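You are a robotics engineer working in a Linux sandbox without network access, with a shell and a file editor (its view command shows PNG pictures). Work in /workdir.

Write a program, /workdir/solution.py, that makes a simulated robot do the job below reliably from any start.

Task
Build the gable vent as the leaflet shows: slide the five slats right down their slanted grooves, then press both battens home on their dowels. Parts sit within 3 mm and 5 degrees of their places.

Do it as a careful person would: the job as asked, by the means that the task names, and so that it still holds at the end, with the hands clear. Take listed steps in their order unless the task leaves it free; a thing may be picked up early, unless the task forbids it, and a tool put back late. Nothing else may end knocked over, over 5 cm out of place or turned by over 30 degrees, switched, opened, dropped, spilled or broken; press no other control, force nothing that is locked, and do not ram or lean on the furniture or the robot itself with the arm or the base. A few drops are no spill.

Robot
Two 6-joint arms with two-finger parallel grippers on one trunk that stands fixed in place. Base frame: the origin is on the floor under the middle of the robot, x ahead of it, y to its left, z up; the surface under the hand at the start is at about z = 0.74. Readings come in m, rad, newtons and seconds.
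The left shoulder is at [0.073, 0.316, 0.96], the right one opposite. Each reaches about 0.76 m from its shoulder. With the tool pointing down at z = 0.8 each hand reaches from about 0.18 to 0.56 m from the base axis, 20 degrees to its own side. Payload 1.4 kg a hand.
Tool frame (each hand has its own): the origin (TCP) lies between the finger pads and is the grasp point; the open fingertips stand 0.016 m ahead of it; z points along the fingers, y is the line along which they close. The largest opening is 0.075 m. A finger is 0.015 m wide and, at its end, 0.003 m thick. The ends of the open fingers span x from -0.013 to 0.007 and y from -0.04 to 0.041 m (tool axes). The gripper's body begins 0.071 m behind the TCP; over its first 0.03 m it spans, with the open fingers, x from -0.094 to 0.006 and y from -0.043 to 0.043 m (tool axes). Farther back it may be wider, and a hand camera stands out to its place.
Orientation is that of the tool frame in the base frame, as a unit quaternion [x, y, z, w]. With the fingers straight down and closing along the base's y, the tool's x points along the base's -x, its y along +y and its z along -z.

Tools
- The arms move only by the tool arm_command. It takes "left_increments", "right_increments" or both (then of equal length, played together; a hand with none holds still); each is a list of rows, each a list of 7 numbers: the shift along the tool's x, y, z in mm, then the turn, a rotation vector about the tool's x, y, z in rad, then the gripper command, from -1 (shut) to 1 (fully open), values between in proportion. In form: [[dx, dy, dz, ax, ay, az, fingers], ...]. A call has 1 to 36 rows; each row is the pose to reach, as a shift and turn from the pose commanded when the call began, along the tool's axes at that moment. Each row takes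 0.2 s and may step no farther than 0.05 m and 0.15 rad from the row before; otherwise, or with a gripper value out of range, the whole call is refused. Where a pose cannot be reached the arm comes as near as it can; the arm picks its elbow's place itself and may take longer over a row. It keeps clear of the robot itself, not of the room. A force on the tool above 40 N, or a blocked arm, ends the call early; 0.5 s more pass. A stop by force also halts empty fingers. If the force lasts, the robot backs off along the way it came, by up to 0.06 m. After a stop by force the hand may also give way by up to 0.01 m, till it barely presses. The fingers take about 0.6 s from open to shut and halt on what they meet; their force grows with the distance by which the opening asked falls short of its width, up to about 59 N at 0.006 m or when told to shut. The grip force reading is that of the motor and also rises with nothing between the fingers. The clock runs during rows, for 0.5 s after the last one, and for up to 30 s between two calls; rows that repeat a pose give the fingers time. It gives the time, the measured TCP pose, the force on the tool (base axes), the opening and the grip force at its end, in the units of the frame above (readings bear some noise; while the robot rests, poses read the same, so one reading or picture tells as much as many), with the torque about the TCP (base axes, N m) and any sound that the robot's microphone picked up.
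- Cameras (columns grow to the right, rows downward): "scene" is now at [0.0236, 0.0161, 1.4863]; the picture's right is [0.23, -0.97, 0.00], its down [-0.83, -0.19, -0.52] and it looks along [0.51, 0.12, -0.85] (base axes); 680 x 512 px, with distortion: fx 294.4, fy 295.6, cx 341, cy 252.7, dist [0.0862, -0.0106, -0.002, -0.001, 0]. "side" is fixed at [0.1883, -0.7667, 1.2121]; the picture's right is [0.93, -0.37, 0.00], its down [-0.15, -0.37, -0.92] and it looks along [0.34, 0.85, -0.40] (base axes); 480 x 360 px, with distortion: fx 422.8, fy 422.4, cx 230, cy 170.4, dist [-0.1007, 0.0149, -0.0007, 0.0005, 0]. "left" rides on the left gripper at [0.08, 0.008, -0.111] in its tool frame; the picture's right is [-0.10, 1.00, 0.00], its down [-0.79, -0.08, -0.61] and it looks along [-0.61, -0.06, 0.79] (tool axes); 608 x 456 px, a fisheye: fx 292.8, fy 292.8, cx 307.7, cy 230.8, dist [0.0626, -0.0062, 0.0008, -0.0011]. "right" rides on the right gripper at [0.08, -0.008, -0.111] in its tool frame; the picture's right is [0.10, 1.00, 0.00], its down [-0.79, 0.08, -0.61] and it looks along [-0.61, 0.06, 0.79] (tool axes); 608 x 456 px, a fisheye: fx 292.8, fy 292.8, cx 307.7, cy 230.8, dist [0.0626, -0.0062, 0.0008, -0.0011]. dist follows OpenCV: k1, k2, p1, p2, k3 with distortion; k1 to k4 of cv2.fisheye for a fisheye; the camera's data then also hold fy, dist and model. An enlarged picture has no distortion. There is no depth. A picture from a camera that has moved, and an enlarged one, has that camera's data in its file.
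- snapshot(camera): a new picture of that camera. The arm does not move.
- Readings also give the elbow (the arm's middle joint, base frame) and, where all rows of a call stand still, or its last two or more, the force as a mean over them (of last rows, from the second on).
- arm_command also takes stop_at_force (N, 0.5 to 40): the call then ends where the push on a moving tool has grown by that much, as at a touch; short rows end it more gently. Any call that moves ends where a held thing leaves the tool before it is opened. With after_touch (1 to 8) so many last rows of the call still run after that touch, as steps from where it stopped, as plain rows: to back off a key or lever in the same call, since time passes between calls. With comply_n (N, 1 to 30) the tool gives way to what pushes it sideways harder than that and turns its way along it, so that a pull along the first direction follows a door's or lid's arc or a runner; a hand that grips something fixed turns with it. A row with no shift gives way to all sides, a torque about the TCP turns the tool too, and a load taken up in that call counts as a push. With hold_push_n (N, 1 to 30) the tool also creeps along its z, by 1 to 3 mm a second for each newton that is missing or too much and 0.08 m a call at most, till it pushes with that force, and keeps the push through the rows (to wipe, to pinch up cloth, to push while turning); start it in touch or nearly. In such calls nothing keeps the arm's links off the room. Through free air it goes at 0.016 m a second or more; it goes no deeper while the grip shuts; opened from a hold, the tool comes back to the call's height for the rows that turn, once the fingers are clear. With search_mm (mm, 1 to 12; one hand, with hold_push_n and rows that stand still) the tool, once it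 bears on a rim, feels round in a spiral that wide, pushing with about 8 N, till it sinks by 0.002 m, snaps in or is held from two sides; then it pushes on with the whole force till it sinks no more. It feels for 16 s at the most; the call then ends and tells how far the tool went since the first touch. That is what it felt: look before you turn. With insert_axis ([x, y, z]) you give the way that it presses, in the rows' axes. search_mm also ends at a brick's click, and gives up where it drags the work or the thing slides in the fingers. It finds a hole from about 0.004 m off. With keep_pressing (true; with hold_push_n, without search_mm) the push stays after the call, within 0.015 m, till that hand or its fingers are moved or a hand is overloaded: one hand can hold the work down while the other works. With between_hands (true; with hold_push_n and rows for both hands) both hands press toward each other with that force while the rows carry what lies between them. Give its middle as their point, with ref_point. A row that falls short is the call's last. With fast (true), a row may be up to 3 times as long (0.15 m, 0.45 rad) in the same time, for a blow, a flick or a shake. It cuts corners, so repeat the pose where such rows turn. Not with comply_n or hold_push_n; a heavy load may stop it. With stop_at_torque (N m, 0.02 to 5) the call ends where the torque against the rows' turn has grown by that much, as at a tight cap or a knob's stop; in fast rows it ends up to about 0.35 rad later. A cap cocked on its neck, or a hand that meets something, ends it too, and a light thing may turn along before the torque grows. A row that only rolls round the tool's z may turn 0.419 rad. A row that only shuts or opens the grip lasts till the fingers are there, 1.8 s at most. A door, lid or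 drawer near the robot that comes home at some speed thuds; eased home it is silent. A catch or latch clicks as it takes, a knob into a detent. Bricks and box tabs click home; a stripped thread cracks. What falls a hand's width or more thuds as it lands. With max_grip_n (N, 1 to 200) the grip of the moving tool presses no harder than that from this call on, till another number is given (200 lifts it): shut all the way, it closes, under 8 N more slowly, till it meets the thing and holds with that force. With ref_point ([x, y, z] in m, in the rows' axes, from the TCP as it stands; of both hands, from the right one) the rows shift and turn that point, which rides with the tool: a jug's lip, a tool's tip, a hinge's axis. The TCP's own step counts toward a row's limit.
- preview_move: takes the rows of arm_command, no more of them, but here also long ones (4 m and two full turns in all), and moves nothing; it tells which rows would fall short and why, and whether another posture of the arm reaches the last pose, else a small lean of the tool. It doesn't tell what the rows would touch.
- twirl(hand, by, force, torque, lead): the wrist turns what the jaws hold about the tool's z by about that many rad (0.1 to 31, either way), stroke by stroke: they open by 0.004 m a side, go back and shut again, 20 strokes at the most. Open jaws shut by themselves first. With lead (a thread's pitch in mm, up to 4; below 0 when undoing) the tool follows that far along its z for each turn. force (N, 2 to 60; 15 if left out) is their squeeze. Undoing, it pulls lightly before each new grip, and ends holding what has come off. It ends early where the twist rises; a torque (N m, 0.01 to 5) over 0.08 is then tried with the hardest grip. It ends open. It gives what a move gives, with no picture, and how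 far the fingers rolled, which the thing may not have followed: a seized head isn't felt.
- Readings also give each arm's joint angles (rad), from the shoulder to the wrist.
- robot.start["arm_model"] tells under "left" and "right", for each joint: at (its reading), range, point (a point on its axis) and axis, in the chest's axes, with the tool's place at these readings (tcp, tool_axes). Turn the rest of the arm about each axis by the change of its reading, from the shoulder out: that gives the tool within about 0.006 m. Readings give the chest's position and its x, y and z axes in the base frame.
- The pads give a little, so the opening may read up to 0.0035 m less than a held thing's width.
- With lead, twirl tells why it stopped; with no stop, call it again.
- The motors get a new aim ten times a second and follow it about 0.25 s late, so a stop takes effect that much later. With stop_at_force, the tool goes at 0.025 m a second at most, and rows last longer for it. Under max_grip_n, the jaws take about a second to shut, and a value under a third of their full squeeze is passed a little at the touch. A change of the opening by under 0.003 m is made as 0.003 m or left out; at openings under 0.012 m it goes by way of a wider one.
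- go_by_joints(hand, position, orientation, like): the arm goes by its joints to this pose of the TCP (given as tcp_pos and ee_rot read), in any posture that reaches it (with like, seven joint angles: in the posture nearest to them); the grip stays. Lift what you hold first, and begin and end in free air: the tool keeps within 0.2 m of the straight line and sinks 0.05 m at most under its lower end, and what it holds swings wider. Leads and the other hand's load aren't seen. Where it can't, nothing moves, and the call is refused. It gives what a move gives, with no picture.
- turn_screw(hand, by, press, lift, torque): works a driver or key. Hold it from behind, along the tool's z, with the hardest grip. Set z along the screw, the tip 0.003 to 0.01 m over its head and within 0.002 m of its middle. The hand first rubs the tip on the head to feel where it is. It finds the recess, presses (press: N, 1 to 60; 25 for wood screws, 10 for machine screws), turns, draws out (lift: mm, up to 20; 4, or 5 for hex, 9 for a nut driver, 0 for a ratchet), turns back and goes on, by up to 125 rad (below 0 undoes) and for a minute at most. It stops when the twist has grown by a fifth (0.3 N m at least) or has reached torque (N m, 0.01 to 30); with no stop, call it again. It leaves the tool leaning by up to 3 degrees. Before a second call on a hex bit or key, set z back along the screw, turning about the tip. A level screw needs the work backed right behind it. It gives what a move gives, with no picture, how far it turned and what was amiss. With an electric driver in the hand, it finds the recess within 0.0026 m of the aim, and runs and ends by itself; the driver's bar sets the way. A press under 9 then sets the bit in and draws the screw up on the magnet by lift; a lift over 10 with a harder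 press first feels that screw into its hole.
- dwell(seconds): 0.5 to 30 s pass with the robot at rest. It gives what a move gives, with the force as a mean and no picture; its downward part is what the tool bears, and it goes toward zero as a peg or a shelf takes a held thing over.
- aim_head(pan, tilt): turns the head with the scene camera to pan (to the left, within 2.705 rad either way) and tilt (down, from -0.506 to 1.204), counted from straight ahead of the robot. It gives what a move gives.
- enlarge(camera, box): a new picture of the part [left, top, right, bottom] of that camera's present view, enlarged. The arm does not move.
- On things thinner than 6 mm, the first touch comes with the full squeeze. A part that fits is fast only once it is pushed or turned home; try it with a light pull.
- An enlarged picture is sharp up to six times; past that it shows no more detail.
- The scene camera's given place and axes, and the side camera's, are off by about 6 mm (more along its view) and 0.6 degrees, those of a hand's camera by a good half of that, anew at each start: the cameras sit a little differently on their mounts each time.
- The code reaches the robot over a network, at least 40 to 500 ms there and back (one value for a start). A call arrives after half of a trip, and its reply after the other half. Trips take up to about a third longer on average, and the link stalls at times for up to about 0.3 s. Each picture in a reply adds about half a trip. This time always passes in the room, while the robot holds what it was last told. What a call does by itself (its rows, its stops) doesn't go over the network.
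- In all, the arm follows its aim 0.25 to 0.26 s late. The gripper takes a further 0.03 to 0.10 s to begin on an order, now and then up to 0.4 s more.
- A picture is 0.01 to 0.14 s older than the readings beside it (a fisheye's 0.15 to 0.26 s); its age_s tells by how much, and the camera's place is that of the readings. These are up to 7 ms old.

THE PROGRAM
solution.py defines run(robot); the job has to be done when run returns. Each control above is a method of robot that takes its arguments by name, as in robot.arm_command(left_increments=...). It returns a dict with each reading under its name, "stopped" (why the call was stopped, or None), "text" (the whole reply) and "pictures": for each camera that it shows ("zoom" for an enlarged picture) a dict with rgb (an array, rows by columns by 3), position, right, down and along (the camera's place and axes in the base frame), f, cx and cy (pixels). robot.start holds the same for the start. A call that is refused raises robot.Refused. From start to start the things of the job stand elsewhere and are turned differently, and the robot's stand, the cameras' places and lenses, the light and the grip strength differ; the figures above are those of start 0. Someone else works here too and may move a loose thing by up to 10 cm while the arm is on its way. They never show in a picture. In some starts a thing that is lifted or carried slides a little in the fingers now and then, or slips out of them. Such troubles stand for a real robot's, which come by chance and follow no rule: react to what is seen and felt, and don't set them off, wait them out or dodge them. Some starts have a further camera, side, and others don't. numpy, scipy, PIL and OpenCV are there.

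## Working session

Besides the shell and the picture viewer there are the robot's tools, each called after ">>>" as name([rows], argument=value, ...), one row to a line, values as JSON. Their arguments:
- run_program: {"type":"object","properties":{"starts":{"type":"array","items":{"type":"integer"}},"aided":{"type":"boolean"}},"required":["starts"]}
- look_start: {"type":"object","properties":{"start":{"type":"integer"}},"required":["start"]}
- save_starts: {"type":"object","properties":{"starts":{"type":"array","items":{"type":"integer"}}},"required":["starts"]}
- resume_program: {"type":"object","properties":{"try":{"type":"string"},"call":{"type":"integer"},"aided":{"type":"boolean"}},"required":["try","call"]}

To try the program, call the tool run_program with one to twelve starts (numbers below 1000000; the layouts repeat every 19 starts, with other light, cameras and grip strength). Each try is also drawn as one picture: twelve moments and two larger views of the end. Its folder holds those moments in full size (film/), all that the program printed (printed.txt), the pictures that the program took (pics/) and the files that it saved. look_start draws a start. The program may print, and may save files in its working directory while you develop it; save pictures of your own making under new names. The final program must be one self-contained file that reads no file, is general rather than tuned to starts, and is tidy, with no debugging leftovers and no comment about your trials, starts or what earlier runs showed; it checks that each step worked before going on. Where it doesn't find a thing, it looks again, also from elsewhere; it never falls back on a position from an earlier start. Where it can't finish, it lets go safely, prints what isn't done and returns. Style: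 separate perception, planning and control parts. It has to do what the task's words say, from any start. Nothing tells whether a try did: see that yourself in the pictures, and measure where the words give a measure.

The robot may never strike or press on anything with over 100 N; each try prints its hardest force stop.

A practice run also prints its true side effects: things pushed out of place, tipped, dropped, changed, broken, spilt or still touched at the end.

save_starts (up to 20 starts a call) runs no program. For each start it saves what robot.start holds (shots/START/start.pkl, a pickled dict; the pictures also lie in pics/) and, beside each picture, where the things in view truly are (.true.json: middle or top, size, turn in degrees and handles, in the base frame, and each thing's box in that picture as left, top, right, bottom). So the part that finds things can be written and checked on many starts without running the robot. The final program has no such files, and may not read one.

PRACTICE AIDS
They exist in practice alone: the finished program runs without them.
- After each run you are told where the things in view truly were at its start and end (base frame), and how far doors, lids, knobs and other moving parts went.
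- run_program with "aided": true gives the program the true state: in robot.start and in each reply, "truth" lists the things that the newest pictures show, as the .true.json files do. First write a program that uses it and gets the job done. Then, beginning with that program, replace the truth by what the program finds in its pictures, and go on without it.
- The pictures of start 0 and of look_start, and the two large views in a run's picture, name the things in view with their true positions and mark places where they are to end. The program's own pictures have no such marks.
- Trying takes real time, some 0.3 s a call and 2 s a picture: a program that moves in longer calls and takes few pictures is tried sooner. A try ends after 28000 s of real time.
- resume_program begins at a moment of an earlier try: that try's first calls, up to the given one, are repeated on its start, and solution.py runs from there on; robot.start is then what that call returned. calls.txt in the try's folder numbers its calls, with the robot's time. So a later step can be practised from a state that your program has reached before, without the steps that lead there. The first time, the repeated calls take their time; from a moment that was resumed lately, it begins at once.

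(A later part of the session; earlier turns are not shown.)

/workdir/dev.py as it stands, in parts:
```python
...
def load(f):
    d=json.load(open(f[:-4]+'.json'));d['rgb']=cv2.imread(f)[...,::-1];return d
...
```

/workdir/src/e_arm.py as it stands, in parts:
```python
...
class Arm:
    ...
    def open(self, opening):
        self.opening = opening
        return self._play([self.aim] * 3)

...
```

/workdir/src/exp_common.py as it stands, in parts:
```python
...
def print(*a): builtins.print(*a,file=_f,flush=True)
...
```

```bash
cd /workdir; cat src/d_kin.py src/e_arm.py
```

```text
# =============================================================================
# The arms' kinematics
# =============================================================================

class ArmModel:
    """Closed-form kinematics of one arm (base yaw, three pitch joints, wrist yaw, roll) for one pose or a stack."""

    SHOULDER_OFFSET, UPPER, FORE = 0.02, 0.264, (0.245, 0.06)
    WRIST, TOOL, CRANK = 0.074, 0.1663, 0.044
    LEAST_BEND = 0.3

    def __init__(self, side, start):
        data = start['arm_model'][side]
        self.sign = 1.0 if side == 'right' else -1.0
        self.base = np.array(start['chest position']) + [*data['point'][0][:2], 0.0]
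        self.limits = np.delete(np.array(data['range']), 2, axis=0)
        self.straight = np.arctan2(self.FORE[1], self.FORE[0])
        self.limits[2, 0] = self.straight + self.LEAST_BEND

    def links(self, joints):
        """Poses of the shoulder, elbow, wrist pitch joint, wrist yaw joint and tool."""
        q = np.moveaxis(joints, -1, 0)
        shoulder = shift(*self.base) @ turn('z', self.sign * q[0]) @ shift(self.SHOULDER_OFFSET) @ turn('y', q[1])
        elbow = shoulder @ shift(z=self.UPPER) @ turn('y', q[2] - np.pi / 2)
        wrist = elbow @ shift(self.FORE[0], 0, self.FORE[1]) @ turn('y', q[3] - np.pi / 2)
        hand = wrist @ shift(z=-self.WRIST) @ turn('x', -self.sign * (q[4] - np.pi / 2))
        tool = hand @ turn('z', -self.sign * q[5]) @ turn('y', np.pi) @ shift(self.CRANK, 0, self.TOOL)
        return shoulder, elbow, wrist, hand, tool

    def tool(self, joints):
        return self.links(joints)[-1]

    def joints(self, tool):
        """Joint angles for a tool pose. Beyond the arm's reach the elbow comes out bent backward."""
        x, y, z = np.moveaxis((tool @ shift(-self.CRANK, 0, -self.TOOL))[..., :3, 3] - self.base, -1, 0)
        heading = np.arctan2(y, x)
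        local = turn('z', -heading) @ tool
        pitch = np.arctan2(-local[..., 0, 2], -local[..., 2, 2])
        swing = np.arcsin(np.clip(local[..., 1, 2], -1, 1))
        rest = turn('x', -swing) @ turn('y', -pitch) @ local
        roll = np.arctan2(-rest[..., 0, 1], rest[..., 1, 1])
        out = np.hypot(x, y) - self.SHOULDER_OFFSET + self.WRIST * np.sin(pitch)
        up = z + self.WRIST * np.cos(pitch)
        fore = np.hypot(*self.FORE)
        cosine = (out ** 2 + up ** 2 - self.UPPER ** 2 - fore ** 2) / (2 * self.UPPER * fore)
        bend = np.arccos(np.clip(cosine, -1, 1)) - np.maximum(cosine - 1, 0)
        lean = np.arctan2(out, up) - np.arctan2(fore * np.sin(bend), self.UPPER + fore * np.cos(bend))
        elbow = bend + self.straight
        return np.stack([self.sign * heading, lean, elbow, wrap(pitch + np.pi - lean - elbow),
                         np.pi / 2 - self.sign * swing, -self.sign * roll], -1)

    def room(self, joints):
        """The least angle left to a joint's limit; below 0 where the pose can't be taken."""
        return np.minimum(joints - self.limits[:, 0], self.limits[:, 1] - joints).min(-1)


class Calibration:
    """Where the tool truly is for given joint readings. Learns the errors of the joints' zeros,
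    of the arm's foot and of the tool's seat from the places at which the hand camera finds itself."""

    PRIOR = np.r_[np.array([0.7, 1.2, 2.0, 2.5, 1.2, 2.5]) * DEG, 4 * MM, 4 * MM, 2 * MM, spreads(2 * MM, 0.4 * DEG)]
    SCATTER = np.array(spreads(1.3 * MM, 0.22 * DEG))
    WIDEST = np.array(spreads(9 * MM, 2.7 * DEG))

    def __init__(self, model):
        self.model, self.sightings = model, []
        self.errors, self.covariance = np.zeros(15), np.eye(15)

    def tool(self, joints, errors=None):
        errors = (self.errors if errors is None else errors) * self.PRIOR
        return shift(*errors[6:9]) @ self.model.tool(joints + errors[:6]) @ from_vector(errors[9:])

    def links(self, joints):
        errors = self.errors * self.PRIOR
        return [shift(*errors[6:9]) @ link for link in self.model.links(joints + errors[:6])[:3]]

    def joints(self, tool):
        errors = self.errors * self.PRIOR
        return self.model.joints(shift(*-errors[6:9]) @ tool @ inverse(from_vector(errors[9:]))) - errors[:6]

    def room(self, joints):
        """The least angle left to a limit, both as the joints read and as they truly stand."""
        return np.minimum(self.model.room(joints), self.model.room(joints + (self.errors * self.PRIOR)[:6]))

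    def _slopes(self, joints):
        back = inverse(self.tool(joints))
        return np.array([to_vector(back @ self.tool(joints, self.errors + step)) for step in np.eye(15) / 100]).T * 100

    def spread(self, joints):
        slopes = self._slopes(joints)
        return np.minimum(np.sqrt(np.diag(slopes @ self.covariance @ slopes.T) + self.SCATTER ** 2), self.WIDEST)

    def learn(self, joints, seen, doubt):
        self.sightings = [s for s in self.sightings if np.abs(s[0] - joints).max() > 0.1]
        self.sightings.append((joints, seen, np.hypot(doubt, self.SCATTER)))
        for robust in (0, 1):
            information, pull = np.eye(15), -self.errors
            for q, place, noise in self.sightings:
                slopes, miss = self._slopes(q) / noise[:, None], to_vector(inverse(self.tool(q)) @ place) / noise
                weight = 1 / (1 + robust * (miss @ miss) / 30)
                information, pull = information + weight * slopes.T @ slopes, pull + weight * slopes.T @ miss
            self.covariance = np.linalg.inv(information)
            self.errors = self.errors + self.covariance @ pull


# =============================================================================
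# Control: moving the arms
# =============================================================================

FULL_OPENING = 75 * MM


class Setback(Exception):
    """A step did not work out."""


class Arm:
    """One arm. Its methods take the poses at which the tool is truly to be, not those that it would read."""

    PLAY = np.array([2.5, 6.0, 1.5, 0.0, 4.0, 2.2]) * 1e-3   # how far friction lets each joint trail its aim
    ROW_SHIFT, ROW_TURN = 30 * MM, 0.1

    def __init__(self, rig, side):
        self.rig, self.side = rig, side
        self.model = ArmModel(side, rig.robot.start)
        self.calibration = Calibration(self.model)
        self.hand, self.lens = Estimate(np.eye(4)), None
        self.correction = np.eye(4)
        self.load = None
        self.read(rig.robot.start)
        self.aim, self.slack, self.opening = self.joints, np.zeros(6), self.gap

    def read(self, reply):
        self.reading = pose(Rotation.from_quat(reply[self.side + '_ee_rot']).as_matrix(), reply[self.side + '_tcp_pos'])
        self.joints = self.model.joints(self.reading)
        self.gap = reply[self.side + '_finger_gap']
        self.force = np.array(reply[self.side + '_ft_force'])
        self.hand.local = self.calibration.tool(self.joints) @ self.correction

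    @property
    def pose(self):
        return self.hand.pose

    def sighted(self, learn):
        """Takes over the place at which vision has just put the hand."""
        if learn:
            self.calibration.learn(self.joints, self.pose, self.hand.doubt)
        self.correction = inverse(self.calibration.tool(self.joints)) @ self.pose

    def joints_for(self, tool):
        return self.calibration.joints(tool @ inverse(self.correction))

    def room_at(self, tool):
        return self.calibration.room(self.calibration.joints(tool))

    def solids(self, joints=None, opening=None):
        """(estimate, solid) pairs of the links and the gripper, as they stand or at other joint angles."""
        hand = self.hand if joints is None else Estimate(self.calibration.tool(joints))
        links = self.calibration.links(self.joints if joints is None else joints)
        gripper = gripper_solids(round(self.gap if opening is None else opening, 3))
        return [(Estimate(link), solid) for link, solid in zip(links, LINKS)] + [(hand, solid) for solid in gripper]

    def _play(self, aims, **options):
        """Sends joint aims as rows. Returns the robot's reply."""
        fingers = float(np.clip(2 * self.opening / FULL_OPENING - 1, -1, 1))
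        for first in range(0, len(aims), 24):
            back = inverse(self.model.tool(self.aim))
            rows = [[*(to_vector(back @ self.model.tool(aim)) * (1000, 1000, 1000, 1, 1, 1)).tolist(), fingers]
                    for aim in aims[first:first + 24]]
            reply = self.rig.call('arm_command', **{self.side + '_increments': rows}, **options)
            for aim in aims[first:first + 24]:
                self.slack, self.aim = np.clip(self.slack + aim - self.aim, -self.PLAY, self.PLAY), aim
            if reply['stopped'] or 'hold_push_n' in options:
                self.aim, self.slack = self.joints, np.zeros(6)
            if reply['stopped']:
                break
        return reply

    def follow(self, path, pace=1.0, **options):
        """Goes through joint readings, keeping the lead that the aim has over the arm, and comes to rest."""
        lead, slack, last, corners = self.aim - self.slack - self.joints, self.slack, self.joints, [self.aim]
        for joints in path:
            share = smoothstep(np.abs(joints - last), 0.5e-3, 2e-3)
            slack, last = slack + share * (self.PLAY * np.sign(joints - last) - slack), joints
            corners.append(joints + lead + slack)
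        fine = np.vstack([np.linspace(a, b, 8, endpoint=False) for a, b in zip(corners, corners[1:])] + [corners[-1]])
        tools = self.model.tool(fine)
        steps = [max(distance / self.ROW_SHIFT, angle / self.ROW_TURN) for distance, angle in map(apart, tools, tools[1:])]
        progress = np.r_[0, np.cumsum(steps)] / pace + np.arange(len(fine)) * 1e-9
        count = int(np.ceil(1.25 * progress[-1]))
        time = np.arange(1, count + 1) / count
        eased = (time - 0.25 * np.sin(2 * np.pi * time) / (2 * np.pi)) * progress[-1]
        aims = np.stack([np.interp(eased, progress, column) for column in fine.T], -1)
        return self._play([*aims, aims[-1], aims[-1]], **options)

    def glide(self, *targets, pace=0.4, **options):
        """Goes in straight lines through the targets."""
        path = []
        for start, end in zip((self.pose,) + targets, targets):
            distance, angle = apart(start, end)
            count = int(max(distance / (15 * MM), angle / 0.08)) + 1
            path += [self.joints_for(blend(start, end, (i + 1) / count)) for i in range(count)]
        if self.calibration.room(np.array(path)).min() < min(-0.1, self.calibration.room(self.joints) - 0.02):
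            raise Setback(f'the {self.side} arm does not reach that far')
        return self.follow(path, pace, **options)

    def settle(self, target, within=1.2 * MM, tries=4):
        """Corrects until the tool is at the target; a turn counts as the shift that it makes 0.1 m away."""
        for _ in range(tries):
            distance, angle = apart(self.pose, target)
            if distance < within and angle * 0.1 < within * 0.6:
                return
            self.glide(target)

    def travel(self, path, pace=1.0):
        """Goes a long way through free air."""
        self.aim, self.correction = self.joints + self.slack, np.eye(4)
        reply = self.follow(path, pace)
        if reply['stopped']:
            raise Setback(f"the {self.side} arm was stopped on its way: {reply['stopped']}")

    def open(self, opening):
        self.opening = opening
        return self._play([self.aim] * 3)

    def close(self, force=200):
        self.opening = 0.0
        return self._play([self.aim] * 6, max_grip_n=force)


class Rig:
    """The robot: two arms and its cameras."""

    def __init__(self, robot):
        self.robot = robot
        self.left, self.right = Arm(self, 'left'), Arm(self, 'right')
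        self.arms = (self.left, self.right)

    def other(self, arm):
        return self.left if arm is self.right else self.right

    def call(self, control, **arguments):
        try:
            reply = getattr(self.robot, control)(**arguments)
        except self.robot.Refused as refusal:
            raise Setback(f'{control} was refused: {refusal}') from refusal
        if 'left_tcp_pos' in reply:
            for arm in self.arms:
                arm.read(reply)
        return reply

    def screens(self):
        return self.left.solids() + self.right.solids()
```

```bash
cd /workdir; cat src/f_bench.py src/g_plan.py src/zdev.py src/exp8.py
```

```text
# =============================================================================
# Perception: what stands where on the bench
# =============================================================================

SEEN = 0.58          # the support from which a body counts as seen
ENOUGH_EDGES = 12    # with less than this in view, nothing is concluded
STILL = on_bench(1 * MM, 0.3 * DEG)
NUDGED = on_bench(4 * MM, 1.5 * DEG)
FIXED = (0,) * 6


class Bench:
    """The world model, and the looking that keeps it up to date."""

    AREA = (0.22, -0.75), (0.82, 0.75)
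    WORK_DEPTH = 0.40

    def __init__(self, rig):
        self.rig = rig
        self.frame = Body(FRAME, shift(z=FRAME_TOP))
        self.rack = Body(RACK, flat(0, 0, RACK_SLAT_Z, -90 * DEG))
        self.slats = [Body(SLAT, rack_slot(slot), base=self.rack) for slot in range(GROOVES)]
        self.battens = [Body(BATTEN, shift(z=BENCH_Z + BATTEN_SIZE[2] / 2)) for _ in range(2)]
        self.found = []
        self.head, self.wide_view = None, None
        self.front = None
        for arm in rig.arms:
            arm.lens = self._lens_place(arm, rig.robot.start['pictures'][arm.side])

    @staticmethod
    def _lens_place(arm, data):
        """Finds where a hand camera sits on its gripper from the way that it sees the open fingers."""
        reported = inverse(arm.reading) @ reported_place(data)
        lens = Estimate(reported, spreads(3.5 * MM, 0.35 * DEG))
        scene = Scene([Picture(data, lens, matter=darkness)], [Body(FINGERS, np.eye(4))])
        scene.search(lens)
        scene.refine([lens])
        return Estimate(lens.pose if scene.support()[0] > 0.7 else reported, base=arm.hand)

    def bodies(self):
        everything = [self.frame, self.rack, *self.slats, *self.battens]
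        return [body for body in everything if any(body.rides_on(root) for root in self.found) or self.is_held(body)]

    def is_held(self, body):
        return any(body.rides_on(arm.hand) for arm in self.rig.arms)

    def riders(self, root):
        return [body for body in (self.frame, *self.slats, *self.battens) if body.rides_on(root)]

    def hand_picture(self, arm):
        data = self.rig.call('snapshot', camera=arm.side)['pictures'][arm.side]
        arm.hand.loosen(arm.calibration.spread(arm.joints))
        return Picture(data, arm.lens, self.rig.screens())

    def head_picture(self, low, high):
        """An enlarged picture of a part of the bench."""
        corners = self.wide_view.pixels(box_corners((*low, BENCH_Z), (*high, BENCH_Z + 0.09)))
        box = np.clip([corners.min(0), corners.max(0)], 0, self.wide_view.size - 1).astype(int).ravel().tolist()
        return Picture(self.rig.call('enlarge', camera='scene', box=box)['pictures']['zoom'], self.head, self.rig.screens())

    def head_pictures(self):
        (near, right), (far, left) = self.AREA
        edges = np.linspace(right, left, 5)
        return [self.head_picture((near + 0.06, a), (far - 0.06, b)) for a, b in zip(edges, edges[1:])]

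    def aim_head(self):
        self.rig.call('aim_head', pan=0.0, tilt=1.0)
        data = self.rig.call('snapshot', camera='scene')['pictures']['scene']
        self.head = Estimate(reported_place(data), (4 * MM, 4 * MM, 7 * MM) + (0.5 * DEG,) * 3)
        self.wide_view = Picture(data, self.head)

    def measure_front(self):
        """The bench's front edge is where the picture gets darker toward the robot all along a line."""
        xs, ys = np.arange(0.2, 0.42, 2 * MM), np.linspace(-0.35, 0.35, 70)
        grid = np.stack(np.meshgrid(xs, ys, [BENCH_Z]), -1)[:, :, 0]
        brightness = np.log(self.wide_view.sample(self.wide_view.pixels(grid))[..., 1] + 20)
        self.front = xs[2 + np.argmax(np.percentile(brightness[:, 4:] - brightness[:, :-4], 30, axis=0))]

    def find(self, root, pictures, reach=None, also=()):
        """Seeks a thing that rests on the bench, anywhere or within reach of its last place.
        The estimates in `also` are refined along with it. Returns whether it was found."""
        riders = self.riders(root)
        known = [body for body in self.bodies() if not body.rides_on(root)]
        middle, points, outward = top_outline(root, riders)
        low, high = np.array(self.AREA)
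        if reach is not None:
            span = reach + np.hypot(*np.abs(points).max(0))
            low, high = np.maximum(low, middle[:2, 3] - span), np.minimum(high, middle[:2, 3] + span)
        scene = Scene(pictures, known + riders + [root] * (root not in riders))
        estimates = [root, *also]
        before, results = [estimate.local for estimate in estimates], []
        for x, y, yaw in PlanView(pictures, middle[2, 3], low, high, known).matches(points, outward, 5):
            for angle in yaw + np.array([0, np.pi]):
                turned = abs(wrap(angle - yaw_of(middle)))
                if turned > np.pi / 2 and (reach is not None or root is not self.frame):
                    continue
                for estimate, local in zip(estimates, before):
                    estimate.local = local
                root.local = flat(x, y, middle[2, 3], angle) @ inverse(middle) @ root.local
                root.loosen(on_bench(6 * MM, 2 * DEG))
                scene.refine(estimates, riders, reaches=(8, 6, 4, 3, 2, 2))
                share, expected = scene.support(riders)
                results.append((share * min(1, expected / ENOUGH_EDGES), [estimate.local for estimate in estimates]))
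        share, places = max(results, key=lambda result: result[0])
        for estimate, local in zip(estimates, places if share > SEEN else before):
            estimate.local = local
        root.loosen(NUDGED)
        self.found = [other for other in self.found if other is not root] + [root] * bool(share > SEEN)
        note('find', root, share, [round(r[0], 2) for r in results])
        return share > SEEN

    def missing(self):
        roots = [self.frame, self.rack] + [part for part in self.slats + self.battens if part.base is None]
        return [root for root in roots if root not in self.found and self.riders(root)]

    def survey(self):
        """Finds everything with the head camera, and with that how this camera truly stands."""
        pictures = self.head_pictures()
        for root in self.missing():
            if self.find(root, pictures, also=[] if self.found else [self.head]):
                for other in self.found:
                    other.loosen(on_bench(20 * MM, 3 * DEG))
                Scene(pictures, self.bodies()).refine([self.head, *self.found])

    def look(self, arms, loose=(), learn=True):
        """Places the hands by what their cameras see, and refines the `loose` (estimate, spread) pairs with them.
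        Returns the scene."""
        pictures = [self.hand_picture(arm) for arm in arms]
        scene = Scene(pictures, self.bodies())
        for root in self.found:
            root.loosen(STILL)
        for estimate, spread in loose:
            estimate.loosen(spread)
        resting = [body for body in scene.bodies if not self.is_held(body)]
        placed = []
        for arm, picture in zip(arms, pictures):
            scene.search(arm.hand, resting, [picture])
            if any(self.bears_out(scene, self.riders(root), [picture]) for root in self.found):
                placed.append(arm)
            else:
                arm.hand.local = arm.hand.prior
        for estimate, _ in loose:
            scene.search(estimate, self.riders(estimate))
        estimates = [estimate for estimate, _ in loose]
        estimates += [root for root in self.found if root not in estimates and self.bears_out(scene, self.riders(root))]
        bodies = [body for body in scene.bodies if any(body.rides_on(estimate) for estimate in estimates)]
        scene.refine(estimates + [arm.hand for arm in placed], bodies)
        for arm in placed:
            arm.sighted(learn)
        watch(scene, arms, placed, estimates)
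        return scene

    @staticmethod
    def bears_out(scene, bodies, pictures=None, least=SEEN):
        share, expected = scene.support(bodies, pictures) if bodies else (0, 0)
        return share > least and expected > ENOUGH_EDGES


# =============================================================================
# Planning: clearance, paths and places to look from
# =============================================================================

FINGERS_DOWN = turn('y', np.pi)
THINGS_TOP = BENCH_Z + 0.09


@functools.lru_cache(None)
def skin_of(solids, spacing):
    return np.vstack([solid.skin(spacing) for solid in solids])


def nearest(points, obstacles):
    """The least distance from points to (pose, solid) pairs; anything over 0.06 counts as that."""
    least = 0.06
    for place, solid in obstacles:
        corners = apply(place, solid.corners)
        near = points[np.all((points > corners.min(0) - least) & (points < corners.max(0) + least), 1)]
        if len(near):
            least = min(least, solid.distance(apply(inverse(place), near)).min())
    return least


class Space:
    """Answers where an arm and its load may go."""

    ARM_GAP = 20 * MM

    def __init__(self, bench):
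        self.bench, self.rig = bench, bench.rig

    def resting(self, ignore=()):
        return [(body.pose, solid) for body in self.bench.bodies()
                if not self.bench.is_held(body) and body not in ignore for solid in body.shape.solids]

    def far_limit(self):
        """Nothing goes farther back than the parts lie or the work needs: the leaflet stands there."""
        return max([self.bench.front + self.bench.WORK_DEPTH]
                   + [apply(place, solid.corners)[:, 0].max() + 10 * MM for place, solid in self.resting()])

    def carried(self, arm):
        """Surface points of the arm's load, in the tool's axes."""
        points = [apply(inverse(arm.pose) @ body.pose, skin_of(tuple(body.shape.solids), 9 * MM))
                  for body in self.bench.bodies() if body.rides_on(arm.hand)]
        return np.vstack(points + [np.zeros((0, 3))])

    def partner(self, arm):
        """The other arm and its load as obstacles."""
        other = self.rig.other(arm)
        load = [(body, solid) for body in self.bench.bodies() if body.rides_on(other.hand) for solid in body.shape.solids]
        return [(estimate.pose, solid) for estimate, solid in other.solids() + load]

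    def clearance(self, arm, path, opening=None, things=None, partner=None, load=None):
        """The least gap that the arm keeps at the joint readings of `path`."""
        things = self.resting() if things is None else things
        partner = self.partner(arm) if partner is None else partner
        gripper = gripper_solids(round(arm.gap if opening is None else opening, 3))
        on_tool = np.vstack([skin_of(tuple(gripper[:4]), 16 * MM), skin_of(tuple(gripper[4:]), 8 * MM),
                             self.carried(arm) if load is None else load])
        least, far = np.inf, self.far_limit()
        for joints in np.atleast_2d(path):
            links = [apply(place, skin_of((solid,), 35 * MM)) for place, solid in zip(arm.calibration.links(joints), LINKS)]
            points = np.vstack([apply(arm.calibration.tool(joints), on_tool), *links[1:]])
            over_stand = np.maximum(points[:, 0] - STAND_FRONT, points[:, 2] - STAND_TOP).min()
            least = min(least, points[:, 2].min() - BENCH_Z, far + 15 * MM - points[:, 0].max(), over_stand,
                        nearest(points[points[:, 2] < THINGS_TOP + 0.06], things),
                        nearest(np.vstack([points, links[0]]), partner) - self.ARM_GAP)
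        return least

    def route(self, arm, target, gap=15 * MM):
        """Joint readings that lead to a tool pose, by way of higher places if need be; None if there are none."""
        start, goal = arm.joints, arm.calibration.joints(target)
        if arm.calibration.room(goal) < 0:
            return None
        gap = min(gap, self.clearance(arm, [start, goal]) - 2 * MM)
        home = arm.calibration.joints(self.aside(arm))
        ups = [arm.calibration.joints(shift(z=rise) @ arm.pose) for rise in (0.04, 0.09)]
        overs = [arm.calibration.joints(shift(z=rise) @ target) for rise in (0.04, 0.09)]
        middle = (start + goal) / 2
        tucked = [middle + (0, -lean, lean / 2, lean / 2, 0, 0) for lean in (0.15, 0.4)]
        detours = [[], *([via] for via in tucked + ups + overs), *map(list, zip(ups, overs)),
                   [ups[0], tucked[1], overs[0]], [home], [ups[1], home, overs[1]]]
        for detour in detours:
            corners = np.array([start, *detour, goal])
            if detour and arm.calibration.room(corners[1:-1]).min() < 0.03:
                continue
            path = np.vstack([np.linspace(a, b, int(np.abs(b - a).max() / 0.06) + 2)[1:] for a, b in zip(corners, corners[1:])])
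            if all(self.clearance(arm, part) >= gap for part in np.array_split(path, 4) if len(part)):
                return list(corners[1:])
        return None

    @staticmethod
    def aside(arm):
        """Where a hand is out of the way and out of the head camera's view of the bench."""
        return shift(0.25, -0.52 * arm.model.sign, 1.0) @ FINGERS_DOWN

    def viewpoints(self, arm, spot, toward, distance, keep_clear=(), landmarks=()):
        """Tool poses, best first, from which the hand camera sees a spot from about the direction `toward`."""
        offsets = [(turn('z', a) @ turn('y', b))[:3, 2] for b in np.arange(0, 61, 12) * DEG
                   for a in np.linspace(0, 2 * np.pi, int(12 * np.sin(b) / 0.4) + 1, endpoint=False)]
        tools, costs = [], []
        sight_in_tool = arm.lens.local @ turn('x', 18 * DEG)
        rolls = turn('z', np.arange(0, 360, 15) * DEG)
        for offset, scale in itertools.product(offsets, (0.85, 1.0, 1.2, 1.45)):
            right = unit(np.cross((0.1, 1.0, 0.0), -offset))
            eye = pose(np.c_[right, np.cross(-offset, right), -offset], spot + offset * distance * scale)
            tools.append(eye @ rolls @ inverse(sight_in_tool))
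            costs += [np.arccos(np.clip(offset @ unit(np.array(toward)), -1, 1)) + 1.5 * abs(np.log(scale))] * len(rolls)
        tools = np.vstack(tools)
        joints = arm.calibration.joints(tools)
        room = arm.calibration.room(joints)
        costs = np.array(costs) + 1.5 * np.maximum(0.35 - room, 0) + 0.08 * np.abs(joints - arm.joints).max(1)
        partner = list(keep_clear) or self.partner(arm)
        for index in [index for index in np.argsort(costs) if room[index] > 0.12][:400]:
            eye = (tools[index] @ arm.lens.local)[:3, 3]
            hidden = len(landmarks) and any(solid.hides(apply(inverse(place), eye), apply(inverse(place), landmarks), 0).any()
                                            for place, solid in partner)
            if not hidden and self.clearance(arm, joints[index], partner=partner) > 30 * MM:
                yield tools[index]

# ---- development only
import pickle,time as _time
_f=open('out.txt','w');_n=[0];_B=[None];_T=[{}]
np.set_printoptions(precision=1,suppress=True,linewidth=200,sign=' ')
def _name(b):
    B=_B[0]
    if b is B.frame: return 'frame'
    if b is B.rack: return 'rack'
    if b in B.slats: return 'slat%d'%B.slats.index(b)
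    if b in B.battens: return 'batten%d'%B.battens.index(b)
    return 'est'
def md(v): return np.r_[v[:3]*1000,v[3:]/DEG]
def _fmt(a):
    if isinstance(a,Body): return _name(a)+'@'+_fmt(a.pose)
    if isinstance(a,np.ndarray) and a.shape==(4,4): return '(%.0f,%.0f,%.0f|%.1f)'%(*(a[:3,3]*1000),yaw_of(a)/DEG)
    if isinstance(a,(float,np.floating)): return '%.3g'%a
    if isinstance(a,(list,tuple)): return '['+' '.join(map(_fmt,a))+']'
    return str(a)
def note(*a): _f.write('#%d '%_n[0]+' '.join(map(_fmt,a))+'\n');_f.flush()
def overlay(scene,pic,S=1.5):
    im=cv2.resize(np.clip(pic.rgb[...,::-1],0,255).astype('u1'),None,fx=S,fy=S,interpolation=cv2.INTER_CUBIC)
    for o in scene.outlines(None,[pic]):
        o.measure(2)
        for p,a in zip(o.pixels,o.agreement()):
            cv2.circle(im,tuple((((p+.5)*S-.5)*16).astype(int)),12,(0,255,0) if a>.5 else (255,0,255),-1,cv2.LINE_AA,4)
    return im
def watch(scene,arms,placed,estimates):
    B=_B[0]
    s=' '.join('%s:%s'%(_name(e),'/'.join('%.2f(%d)'%scene.support(B.riders(e),[p]) for p in scene.pictures)) for e in estimates if B.riders(e))
    note('look',*['%s%s%s'%(a.side[0],'' if a in placed else '?',md(to_vector(inverse(a.hand.prior)@a.pose))) for a in arms],s)
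    ims=[overlay(scene,p) for p in scene.pictures];H=min(i.shape[0] for i in ims)
    cv2.imwrite('look%03d.jpg'%_n[0],np.hstack([i[:H] for i in ims]),[cv2.IMWRITE_JPEG_QUALITY,88])
_call=Rig.call
def _logged(self,control,**k):
    r=_call(self,control,**k);_n[0]+=1
    if 'truth' in r: _T[0]=r['truth']
    heard=[l for l in r['text'].split('\n') if 'heard' in l or 'short' in l]
    if r.get('stopped') or heard: note('  !',control,r.get('stopped'),*heard)
    return r
Rig.call=_logged
_init=Bench.__init__
def _init2(self,rig): _B[0]=self;_init(self,rig)
Bench.__init__=_init2
def truths(*names):
    for t in _T[0]:
        if any(n in t['name'] for n in names): note('   truth',t['name'],str(t['centre']),t['yaw'],t['tilt'])

def go(space,arm,T):
    p=space.route(arm,T)
    if p is None: raise Setback('no route')
    arm.travel(p)
def run(robot):
    rig=Rig(robot);B=Bench(rig);S=Space(B);B.front=.3
    for a in rig.arms: note('lens',md(to_vector(inverse(a.reading)@reported_place(robot.start['pictures'][a.side]))-to_vector(a.lens.local)));a.travel([a.calibration.joints(S.aside(a))])
    B.aim_head();B.measure_front();B.survey();note('front',B.front,B.found);truths('frame','rack','batten')
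    L=rig.left
    for spot,tw in((B.frame.pose[:3,3],(-.5,.6,1)),(B.rack.pose[:3,3],(-.6,0,1))):
        go(S,L,next(S.viewpoints(L,spot,tw,.33)));B.look([L])
    L.open(.042)
    for slot,lean,force in((4,None,4),(3,None,4)):
        slat=B.slats[slot]
        def G(lean,flip): return slat.pose@shift(0,0,.031)@turn('x',lean)@turn('z',flip)@turn('x',np.pi)
        lean,flip=next((l*DEG,f) for l in range(10,35) for f in(0,np.pi) if min(L.room_at(G(l*DEG,f)),L.room_at(shift(-.01,0,.045)@G(l*DEG,f)))>.12)
        note('lean',lean/DEG,flip)
        go(S,L,shift(-.015,0,.045)@G(lean,flip));B.look([L],[(B.rack,NUDGED)])
        L.glide(G(lean,flip)@shift(z=-.03));L.settle(G(lean,flip)@shift(z=-.03));B.look([L],[(B.rack,NUDGED)])
        L.glide(G(lean,flip));L.settle(G(lean,flip));note('err',md(to_vector(inverse(G(lean,flip))@L.pose)))
        def st(tag):
            B.head_picture((.3,.15),(.72,.5));note(tag,'gap',L.gap*1000,L.force,L.pose);truths('slat')
        st('open')
        L.close(force);st('closed')
        for i in range(3):
            L.glide(shift(-.002,0,.012)@L.pose,pace=.2);st('up')
        L.close();st('tight')
        L.glide(shift(-.03,0,.04)@L.pose);st('out')
        break
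```

View /workdir/start0/pics/000_scene.png

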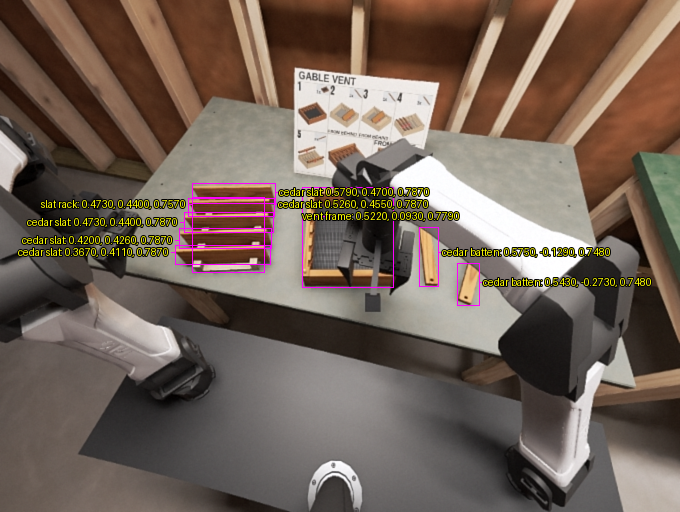

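```bash
cd /workdir; cat dev.py; ls runs; python3 - <<'E'
import json,glob
for s in range(19):
    f=glob.glob(f'shots/{s}/**/*scene*.true.json',recursive=True)[0]
    t=json.load(open(f))
    t=t if isinstance(t,list) else t.get('things',t)
    if s==0: print(t[0]); print([x['name'] for x in t])
    print(s,' | '.join('%s %s %s'%(x['name'][:8],[round(v,3) for v in x['centre'][:2]],x['yaw']) for x in t if 'slat' not in x['name'] or 'rack' in x['name']))
E
```

```text
import os,json,pickle,glob,time
os.environ['OMP_NUM_THREADS']='1';os.environ['OPENBLAS_NUM_THREADS']='1'
_src=''.join(open(f).read() for f in sorted(glob.glob('/workdir/src/[a-z]_*.py')))
open('/workdir/lib.py','w').write(_src)
from lib import *
np.set_printoptions(precision=2,suppress=True,linewidth=200)
def truth(s):
    T={}
    for f in glob.glob(f'shots/{s}/pics/*.true.json'):
        for t in json.load(open(f))['things']: T[(t['name'],tuple(t['centre']))]=t
    return [t for k,t in sorted(T.items())]
def tp(t): return flat(*t['centre'],t['yaw']*DEG)
def load(f):
    d=json.load(open(f[:-4]+'.json'));d['rgb']=cv2.imread(f)[...,::-1];return d
def draw(scene,pic,S=2,bodies=None):
    im=cv2.resize(np.clip(pic.rgb[...,::-1],0,255).astype('u1'),None,fx=S,fy=S,interpolation=cv2.INTER_CUBIC)
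    for o in scene.outlines(bodies,[pic]):
        o.measure(2)
        for p,a in zip(o.pixels,o.agreement()):
            cv2.circle(im,tuple((((p+.5)*S-.5)*16).astype(int)),int(10*S),(0,255,0) if a>.5 else (255,0,255),-1,cv2.LINE_AA,4)
    return im
def tile(ims,cols,out='v/a.png'):
    H=max(i.shape[0] for i in ims);W=max(i.shape[1] for i in ims);rows=(len(ims)+cols-1)//cols
    M=np.zeros((rows*H,cols*W,3),np.uint8)
    for k,i in enumerate(ims): M[(k//cols)*H:(k//cols)*H+i.shape[0],(k%cols)*W:(k%cols)*W+i.shape[1]]=i
    cv2.imwrite(out,M)
def mmdeg(v): return np.r_[v[:3]*1000,v[3:]/DEG]
def rpose(r,s): return pose(Rotation.from_quat(r[s+'_ee_rot']).as_matrix(),r[s+'_tcp_pos'])
002_start5
003_start16
003_start17
004_start17
005_start5
006_start5
007_start5
008_start6
011_start0
011_start14
011_start8
012_start1
012_start28
012_start3
013_start5
014_start6
{'name': 'vent frame', 'centre': [0.522, 0.093, 0.779], 'size': [0.254, 0.305, 0.078], 'yaw': -77.0, 'tilt': 0, 'foot_top_z': [0.74, 0.818], 'box': [302, 187, 393, 287]}
['vent frame', 'cedar slat', 'cedar slat', 'cedar slat', 'cedar slat', 'cedar slat', 'cedar batten', 'cedar batten', 'slat rack']
0 vent fra [0.522, 0.093] -77.0 | cedar ba [0.575, -0.129] -80.0 | cedar ba [0.543, -0.273] 78.0 | slat rac [0.473, 0.44] -75.0
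1 vent fra [0.495, -0.068] -82.0 | cedar ba [0.503, -0.286] 81.0 | cedar ba [0.498, -0.423] -79.0 | slat rac [0.545, 0.272] -68.0
2 vent fra [0.506, -0.095] -89.0 | cedar ba [0.504, -0.265] -92.0 | cedar ba [0.538, -0.353] 82.0 | slat rac [0.515, 0.278] -118.0
3 vent fra [0.499, 0.03] -11.0 | cedar ba [0.45, -0.203] -92.0 | cedar ba [0.495, -0.277] -92.0 | slat rac [0.499, 0.386] -112.0
4 vent fra [0.538, -0.012] -88.0 | cedar ba [0.507, -0.222] -86.0 | cedar ba [0.522, -0.387] 88.0 | slat rac [0.488, 0.273] -87.0
5 vent fra [0.485, 0.008] -97.0 | cedar ba [0.563, -0.25] -80.0 | cedar ba [0.579, -0.357] -90.0 | slat rac [0.494, 0.318] -81.0
6 vent fra [0.425, 0.009] 80.0 | cedar ba [0.471, -0.215] -93.0 | cedar ba [0.509, -0.283] 94.0 | slat rac [0.541, 0.332] -85.0
7 vent fra [0.522, 0.113] -96.0 | cedar ba [0.528, -0.12] -94.0 | cedar ba [0.502, -0.29] 116.0 | slat rac [0.525, 0.447] -69.0
8 vent fra [0.576, -0.021] 6.0 | cedar ba [0.5, -0.251] -88.0 | cedar ba [0.523, -0.323] 95.0 | slat rac [0.511, 0.345] -72.0
9 vent fra [0.554, -0.067] -68.0 | cedar ba [0.56, -0.3] -82.0 | cedar ba [0.52, -0.463] -84.0 | slat rac [0.523, 0.251] -89.0
10 vent fra [0.514, 0.029] 78.0 | cedar ba [0.457, -0.205] -74.0 | cedar ba [0.584, -0.376] -91.0 | slat rac [0.462, 0.374] -59.0
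11 vent fra [0.504, -0.128] -81.0 | cedar ba [0.502, -0.34] -79.0 | cedar ba [0.523, -0.516] 113.0 | slat rac [0.519, 0.248] -72.0
12 vent fra [0.527, -0.114] 84.0 | cedar ba [0.526, -0.291] -90.0 | cedar ba [0.528, -0.438] -91.0 | slat rac [0.516, 0.2] -114.0
13 vent fra [0.463, 0.014] -84.0 | cedar ba [0.481, -0.168] -91.0 | cedar ba [0.57, -0.257] -94.0 | slat rac [0.523, 0.313] -97.0
14 vent fra [0.512, 0.085] -88.0 | cedar ba [0.553, -0.124] 85.0 | cedar ba [0.49, -0.307] 101.0 | slat rac [0.467, 0.382] -75.0
15 vent fra [0.557, -0.111] 77.0 | cedar ba [0.553, -0.333] -89.0 | cedar ba [0.578, -0.54] -41.0 | slat rac [0.503, 0.224] -104.0
16 vent fra [0.497, 0.042] 14.0 | cedar ba [0.514, -0.185] -89.0 | cedar ba [0.509, -0.325] 92.0 | slat rac [0.512, 0.387] -85.0
17 vent fra [0.472, 0.026] -175.0 | cedar ba [0.504, -0.206] -81.0 | cedar ba [0.536, -0.324] -89.0 | slat rac [0.53, 0.336] -86.0
18 vent fra [0.475, 0.058] -84.0 | cedar ba [0.511, -0.192] -92.0 | cedar ba [0.565, -0.331] 88.0 | slat rac [0.463, 0.384] -72.0
```

```bash
cd /workdir; cat src/exp3.py src/exp4.py src/exp5.py | cut -c1-220; cat runs/014_start6/out.txt | cut -c1-200 | grep -v truth; python3 -c "
import pickle,numpy as np
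s=pickle.load(open('shots/0/start.pkl','rb'));print(np.round(s['arm_model']['left']['range'],2).tolist())"
```

```text
def run(robot):
    robot.start.update({k:v for k,v in robot.dwell(seconds=.5).items() if k!='pictures'})
    robot.start.setdefault('arm_model',{s:{'point':[[.06,y,0]],'range':[[-2.58309, 3.01942], [-1.53589, 2.05949], [0.0, 0.0], [0.03491, 3.05433], [-1.53589, 1.53589], [0.03491, 3.10669], [-2.05949, 2.05949]]} for s,y in 
    x=X(robot);x.grip['right']=-1
    F=flat(.485,.007,.8035,-97*DEG);H=F@shift(.12,0,.008)
    def b(): t=near(things(x,'cedar batten'),H[:3,3]);print('   ',t['centre'],t['yaw'],t['tilt'],t['foot_top_z'])
    x.fingers('right',.3);b()
    x.move('right',shift(z=.06)@x.at('right'));b()
    x.fingers('right',-1)
    for y,tilt in ((-.115,5),(.115,20)):
        P=H@shift(0,y,.008+.016)@turn('x',tilt*DEG)@turn('z',-np.pi/2)@turn('x',np.pi)
        x.move('right',shift(z=.03)@P);x.move('right',shift(z=.01)@P)
        for i in range(7):
            x.move('right',shift(z=-.008)@x.at('right'),step=.004);b()
            if x.r['stopped']:break
        x.snap('right')
        x.move('right',shift(z=.05)@P);b()
    p=x.snap('scene')['pictures']['scene'];x.joints('right',shift(.22,-.5,1.0)@turn('y',np.pi));x.zoomat(p,H[:3,3],70)
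def run(robot):
    x=X(robot);T=robot.start['truth']
    x.joints('right',shift(.22,-.5,1.0)@turn('y',np.pi))
    def fr():
        t=things(x,'vent frame','scene')[0];print('   ',t['centre'],t['yaw'],t['tilt'],t['foot_top_z']);return tp(t)@shift(z=.8035-.779)
    for step in range(2):
        F=fr()
        goal=flat(.45,-.03 if step==0 else 0.,.8035,yaw_of(F)+np.pi/2)
        best=None
        for w,(px,py,a) in enumerate(((.1175,0,np.pi/2),(-.1175,0,np.pi/2),(0,.143,0),(0,-.143,0))):
            for flip in (0,1):
                G=shift(px,py,-.02)@turn('z',a+flip*np.pi)@turn('x',np.pi)
                m=min(x.A['left'].solve(shift(z=h)@blend(F,goal,s)@G)[1] for s in (0,.5,1) for h in (0,.06))
                if best is None or m>best[0]:best=(m,w,flip,G)
        print(best[:3]);G=best[3]
        x.joints('left',shift(z=.08)@F@G)
        x.move('left',shift(z=.045)@F@G,grip=.4);x.snap('left')
        x.move('left',F@G,step=.015)
        x.fingers('left',-1);fr()
        for h in (.02,.04,.05):
            x.move('left',shift(z=h)@F@G,step=.005);fr()
        for s in (.25,.5,.75,1):
            x.move('left',shift(z=.05)@blend(F,goal,s)@G,step=.015,astep=.06)
        fr();x.snap('left')
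        x.move('left',shift(z=.015)@goal@G,step=.005);fr()
        x.move('left',goal@G,step=.005);fr()
        x.fingers('left',.4);fr()
        x.move('left',shift(z=.08)@goal@G)
        x.joints('left',shift(.22,.5,1.0)@turn('y',np.pi))
    fr()
def run(robot):
    x=X(robot)
    D=turn('y',np.pi)
    for h,s in(('left',1),('right',-1)):
        x.joints(h,shift(.22,s*.5,1.0)@D)
    x.r=robot.aim_head(pan=0.0,tilt=1.0)
    r=x.snap('scene');p=r['pictures']['scene']
    for y in(.36,0,-.36): x.zoomat(p,(.52,y,.77),95)
    x.save()
#0 lens [ 4.7  1.6 -6.2 -0.1 -0.1 -0.1]
#1 lens [ 3.  -0.7  1.8  0.1  0.   0. ]
#8 find frame@(423,4,804|79.8) 0.948 [0.95 0.89 0.53 0.55 0.61 0.57 0.49 0.5 0.38 0.37]
#8 find rack@(541,329,787|-85.4) 0.956 [0.96 0.56 0.57 0.75 0.53]
#8 find batten0@(507,-285,748|-86.0) 0.951 [0.95 0.95 0.6 0.56 0.64]
#8 find batten1@(469,-216,748|86.7) 0.947 [0.95 0.6 0.64 0.7 0.55]
#8 front 0.226 [frame@(424,8,804|79.9) rack@(541,330,787|-85.4) batten0@(507,-285,748|-86.0) batten1@(469,-216,748|86.8)]
#10 look l[ 0.3 -0.9 -2.7  2.4 -0.5 -0.2] frame:0.97(141) rack:0.92(74) batten0:0.93(46) batten1:0.93(45)
#12 look l[ 1.3 -1.2 -1.6  0.6  0.3 -0.2] frame:0.93(52) rack:0.92(161)
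#13 lean 19 3.14
#16 look l[ 0.5 -3.2  2.  -0.2 -0.2 -0.1] rack:0.93(111) frame:0.95(42)
#18 look l[ 0.  -0.5 -0.2 -0.1 -0.1  0.1] rack:0.92(111) frame:0.91(29)
#23 err [ 0.3 -8.8  6.9  0.9  0.  -0. ]
#24 open gap 42.2 [-0.5  0.4 -1.4] (646,338,809|94.3)
#26 closed gap 14.6 [ 0.6  0.3  1.4] (649,338,817|94.6)
#28 up gap 12.9 [ 2.1 -0.5 -1.8] (645,337,820|94.4)
#30 up gap 12.6 [ 2.5  0.5 -2.8] (644,337,827|94.5)
#32 up gap 12.6 [ 2.5  0.8 -2.7] (641,336,839|94.4)
#34 tight gap 11.2 [ 3.7  0.  -0.1] (640,336,842|94.4)
#36 out gap 8.8 [ 2.2  1.1 -0.7] (613,335,883|94.6)
[[-2.58, 3.02], [-1.54, 2.06], [0.0, 0.0], [0.03, 3.05], [-1.54, 1.54], [0.03, 3.11], [-2.06, 2.06]]
```

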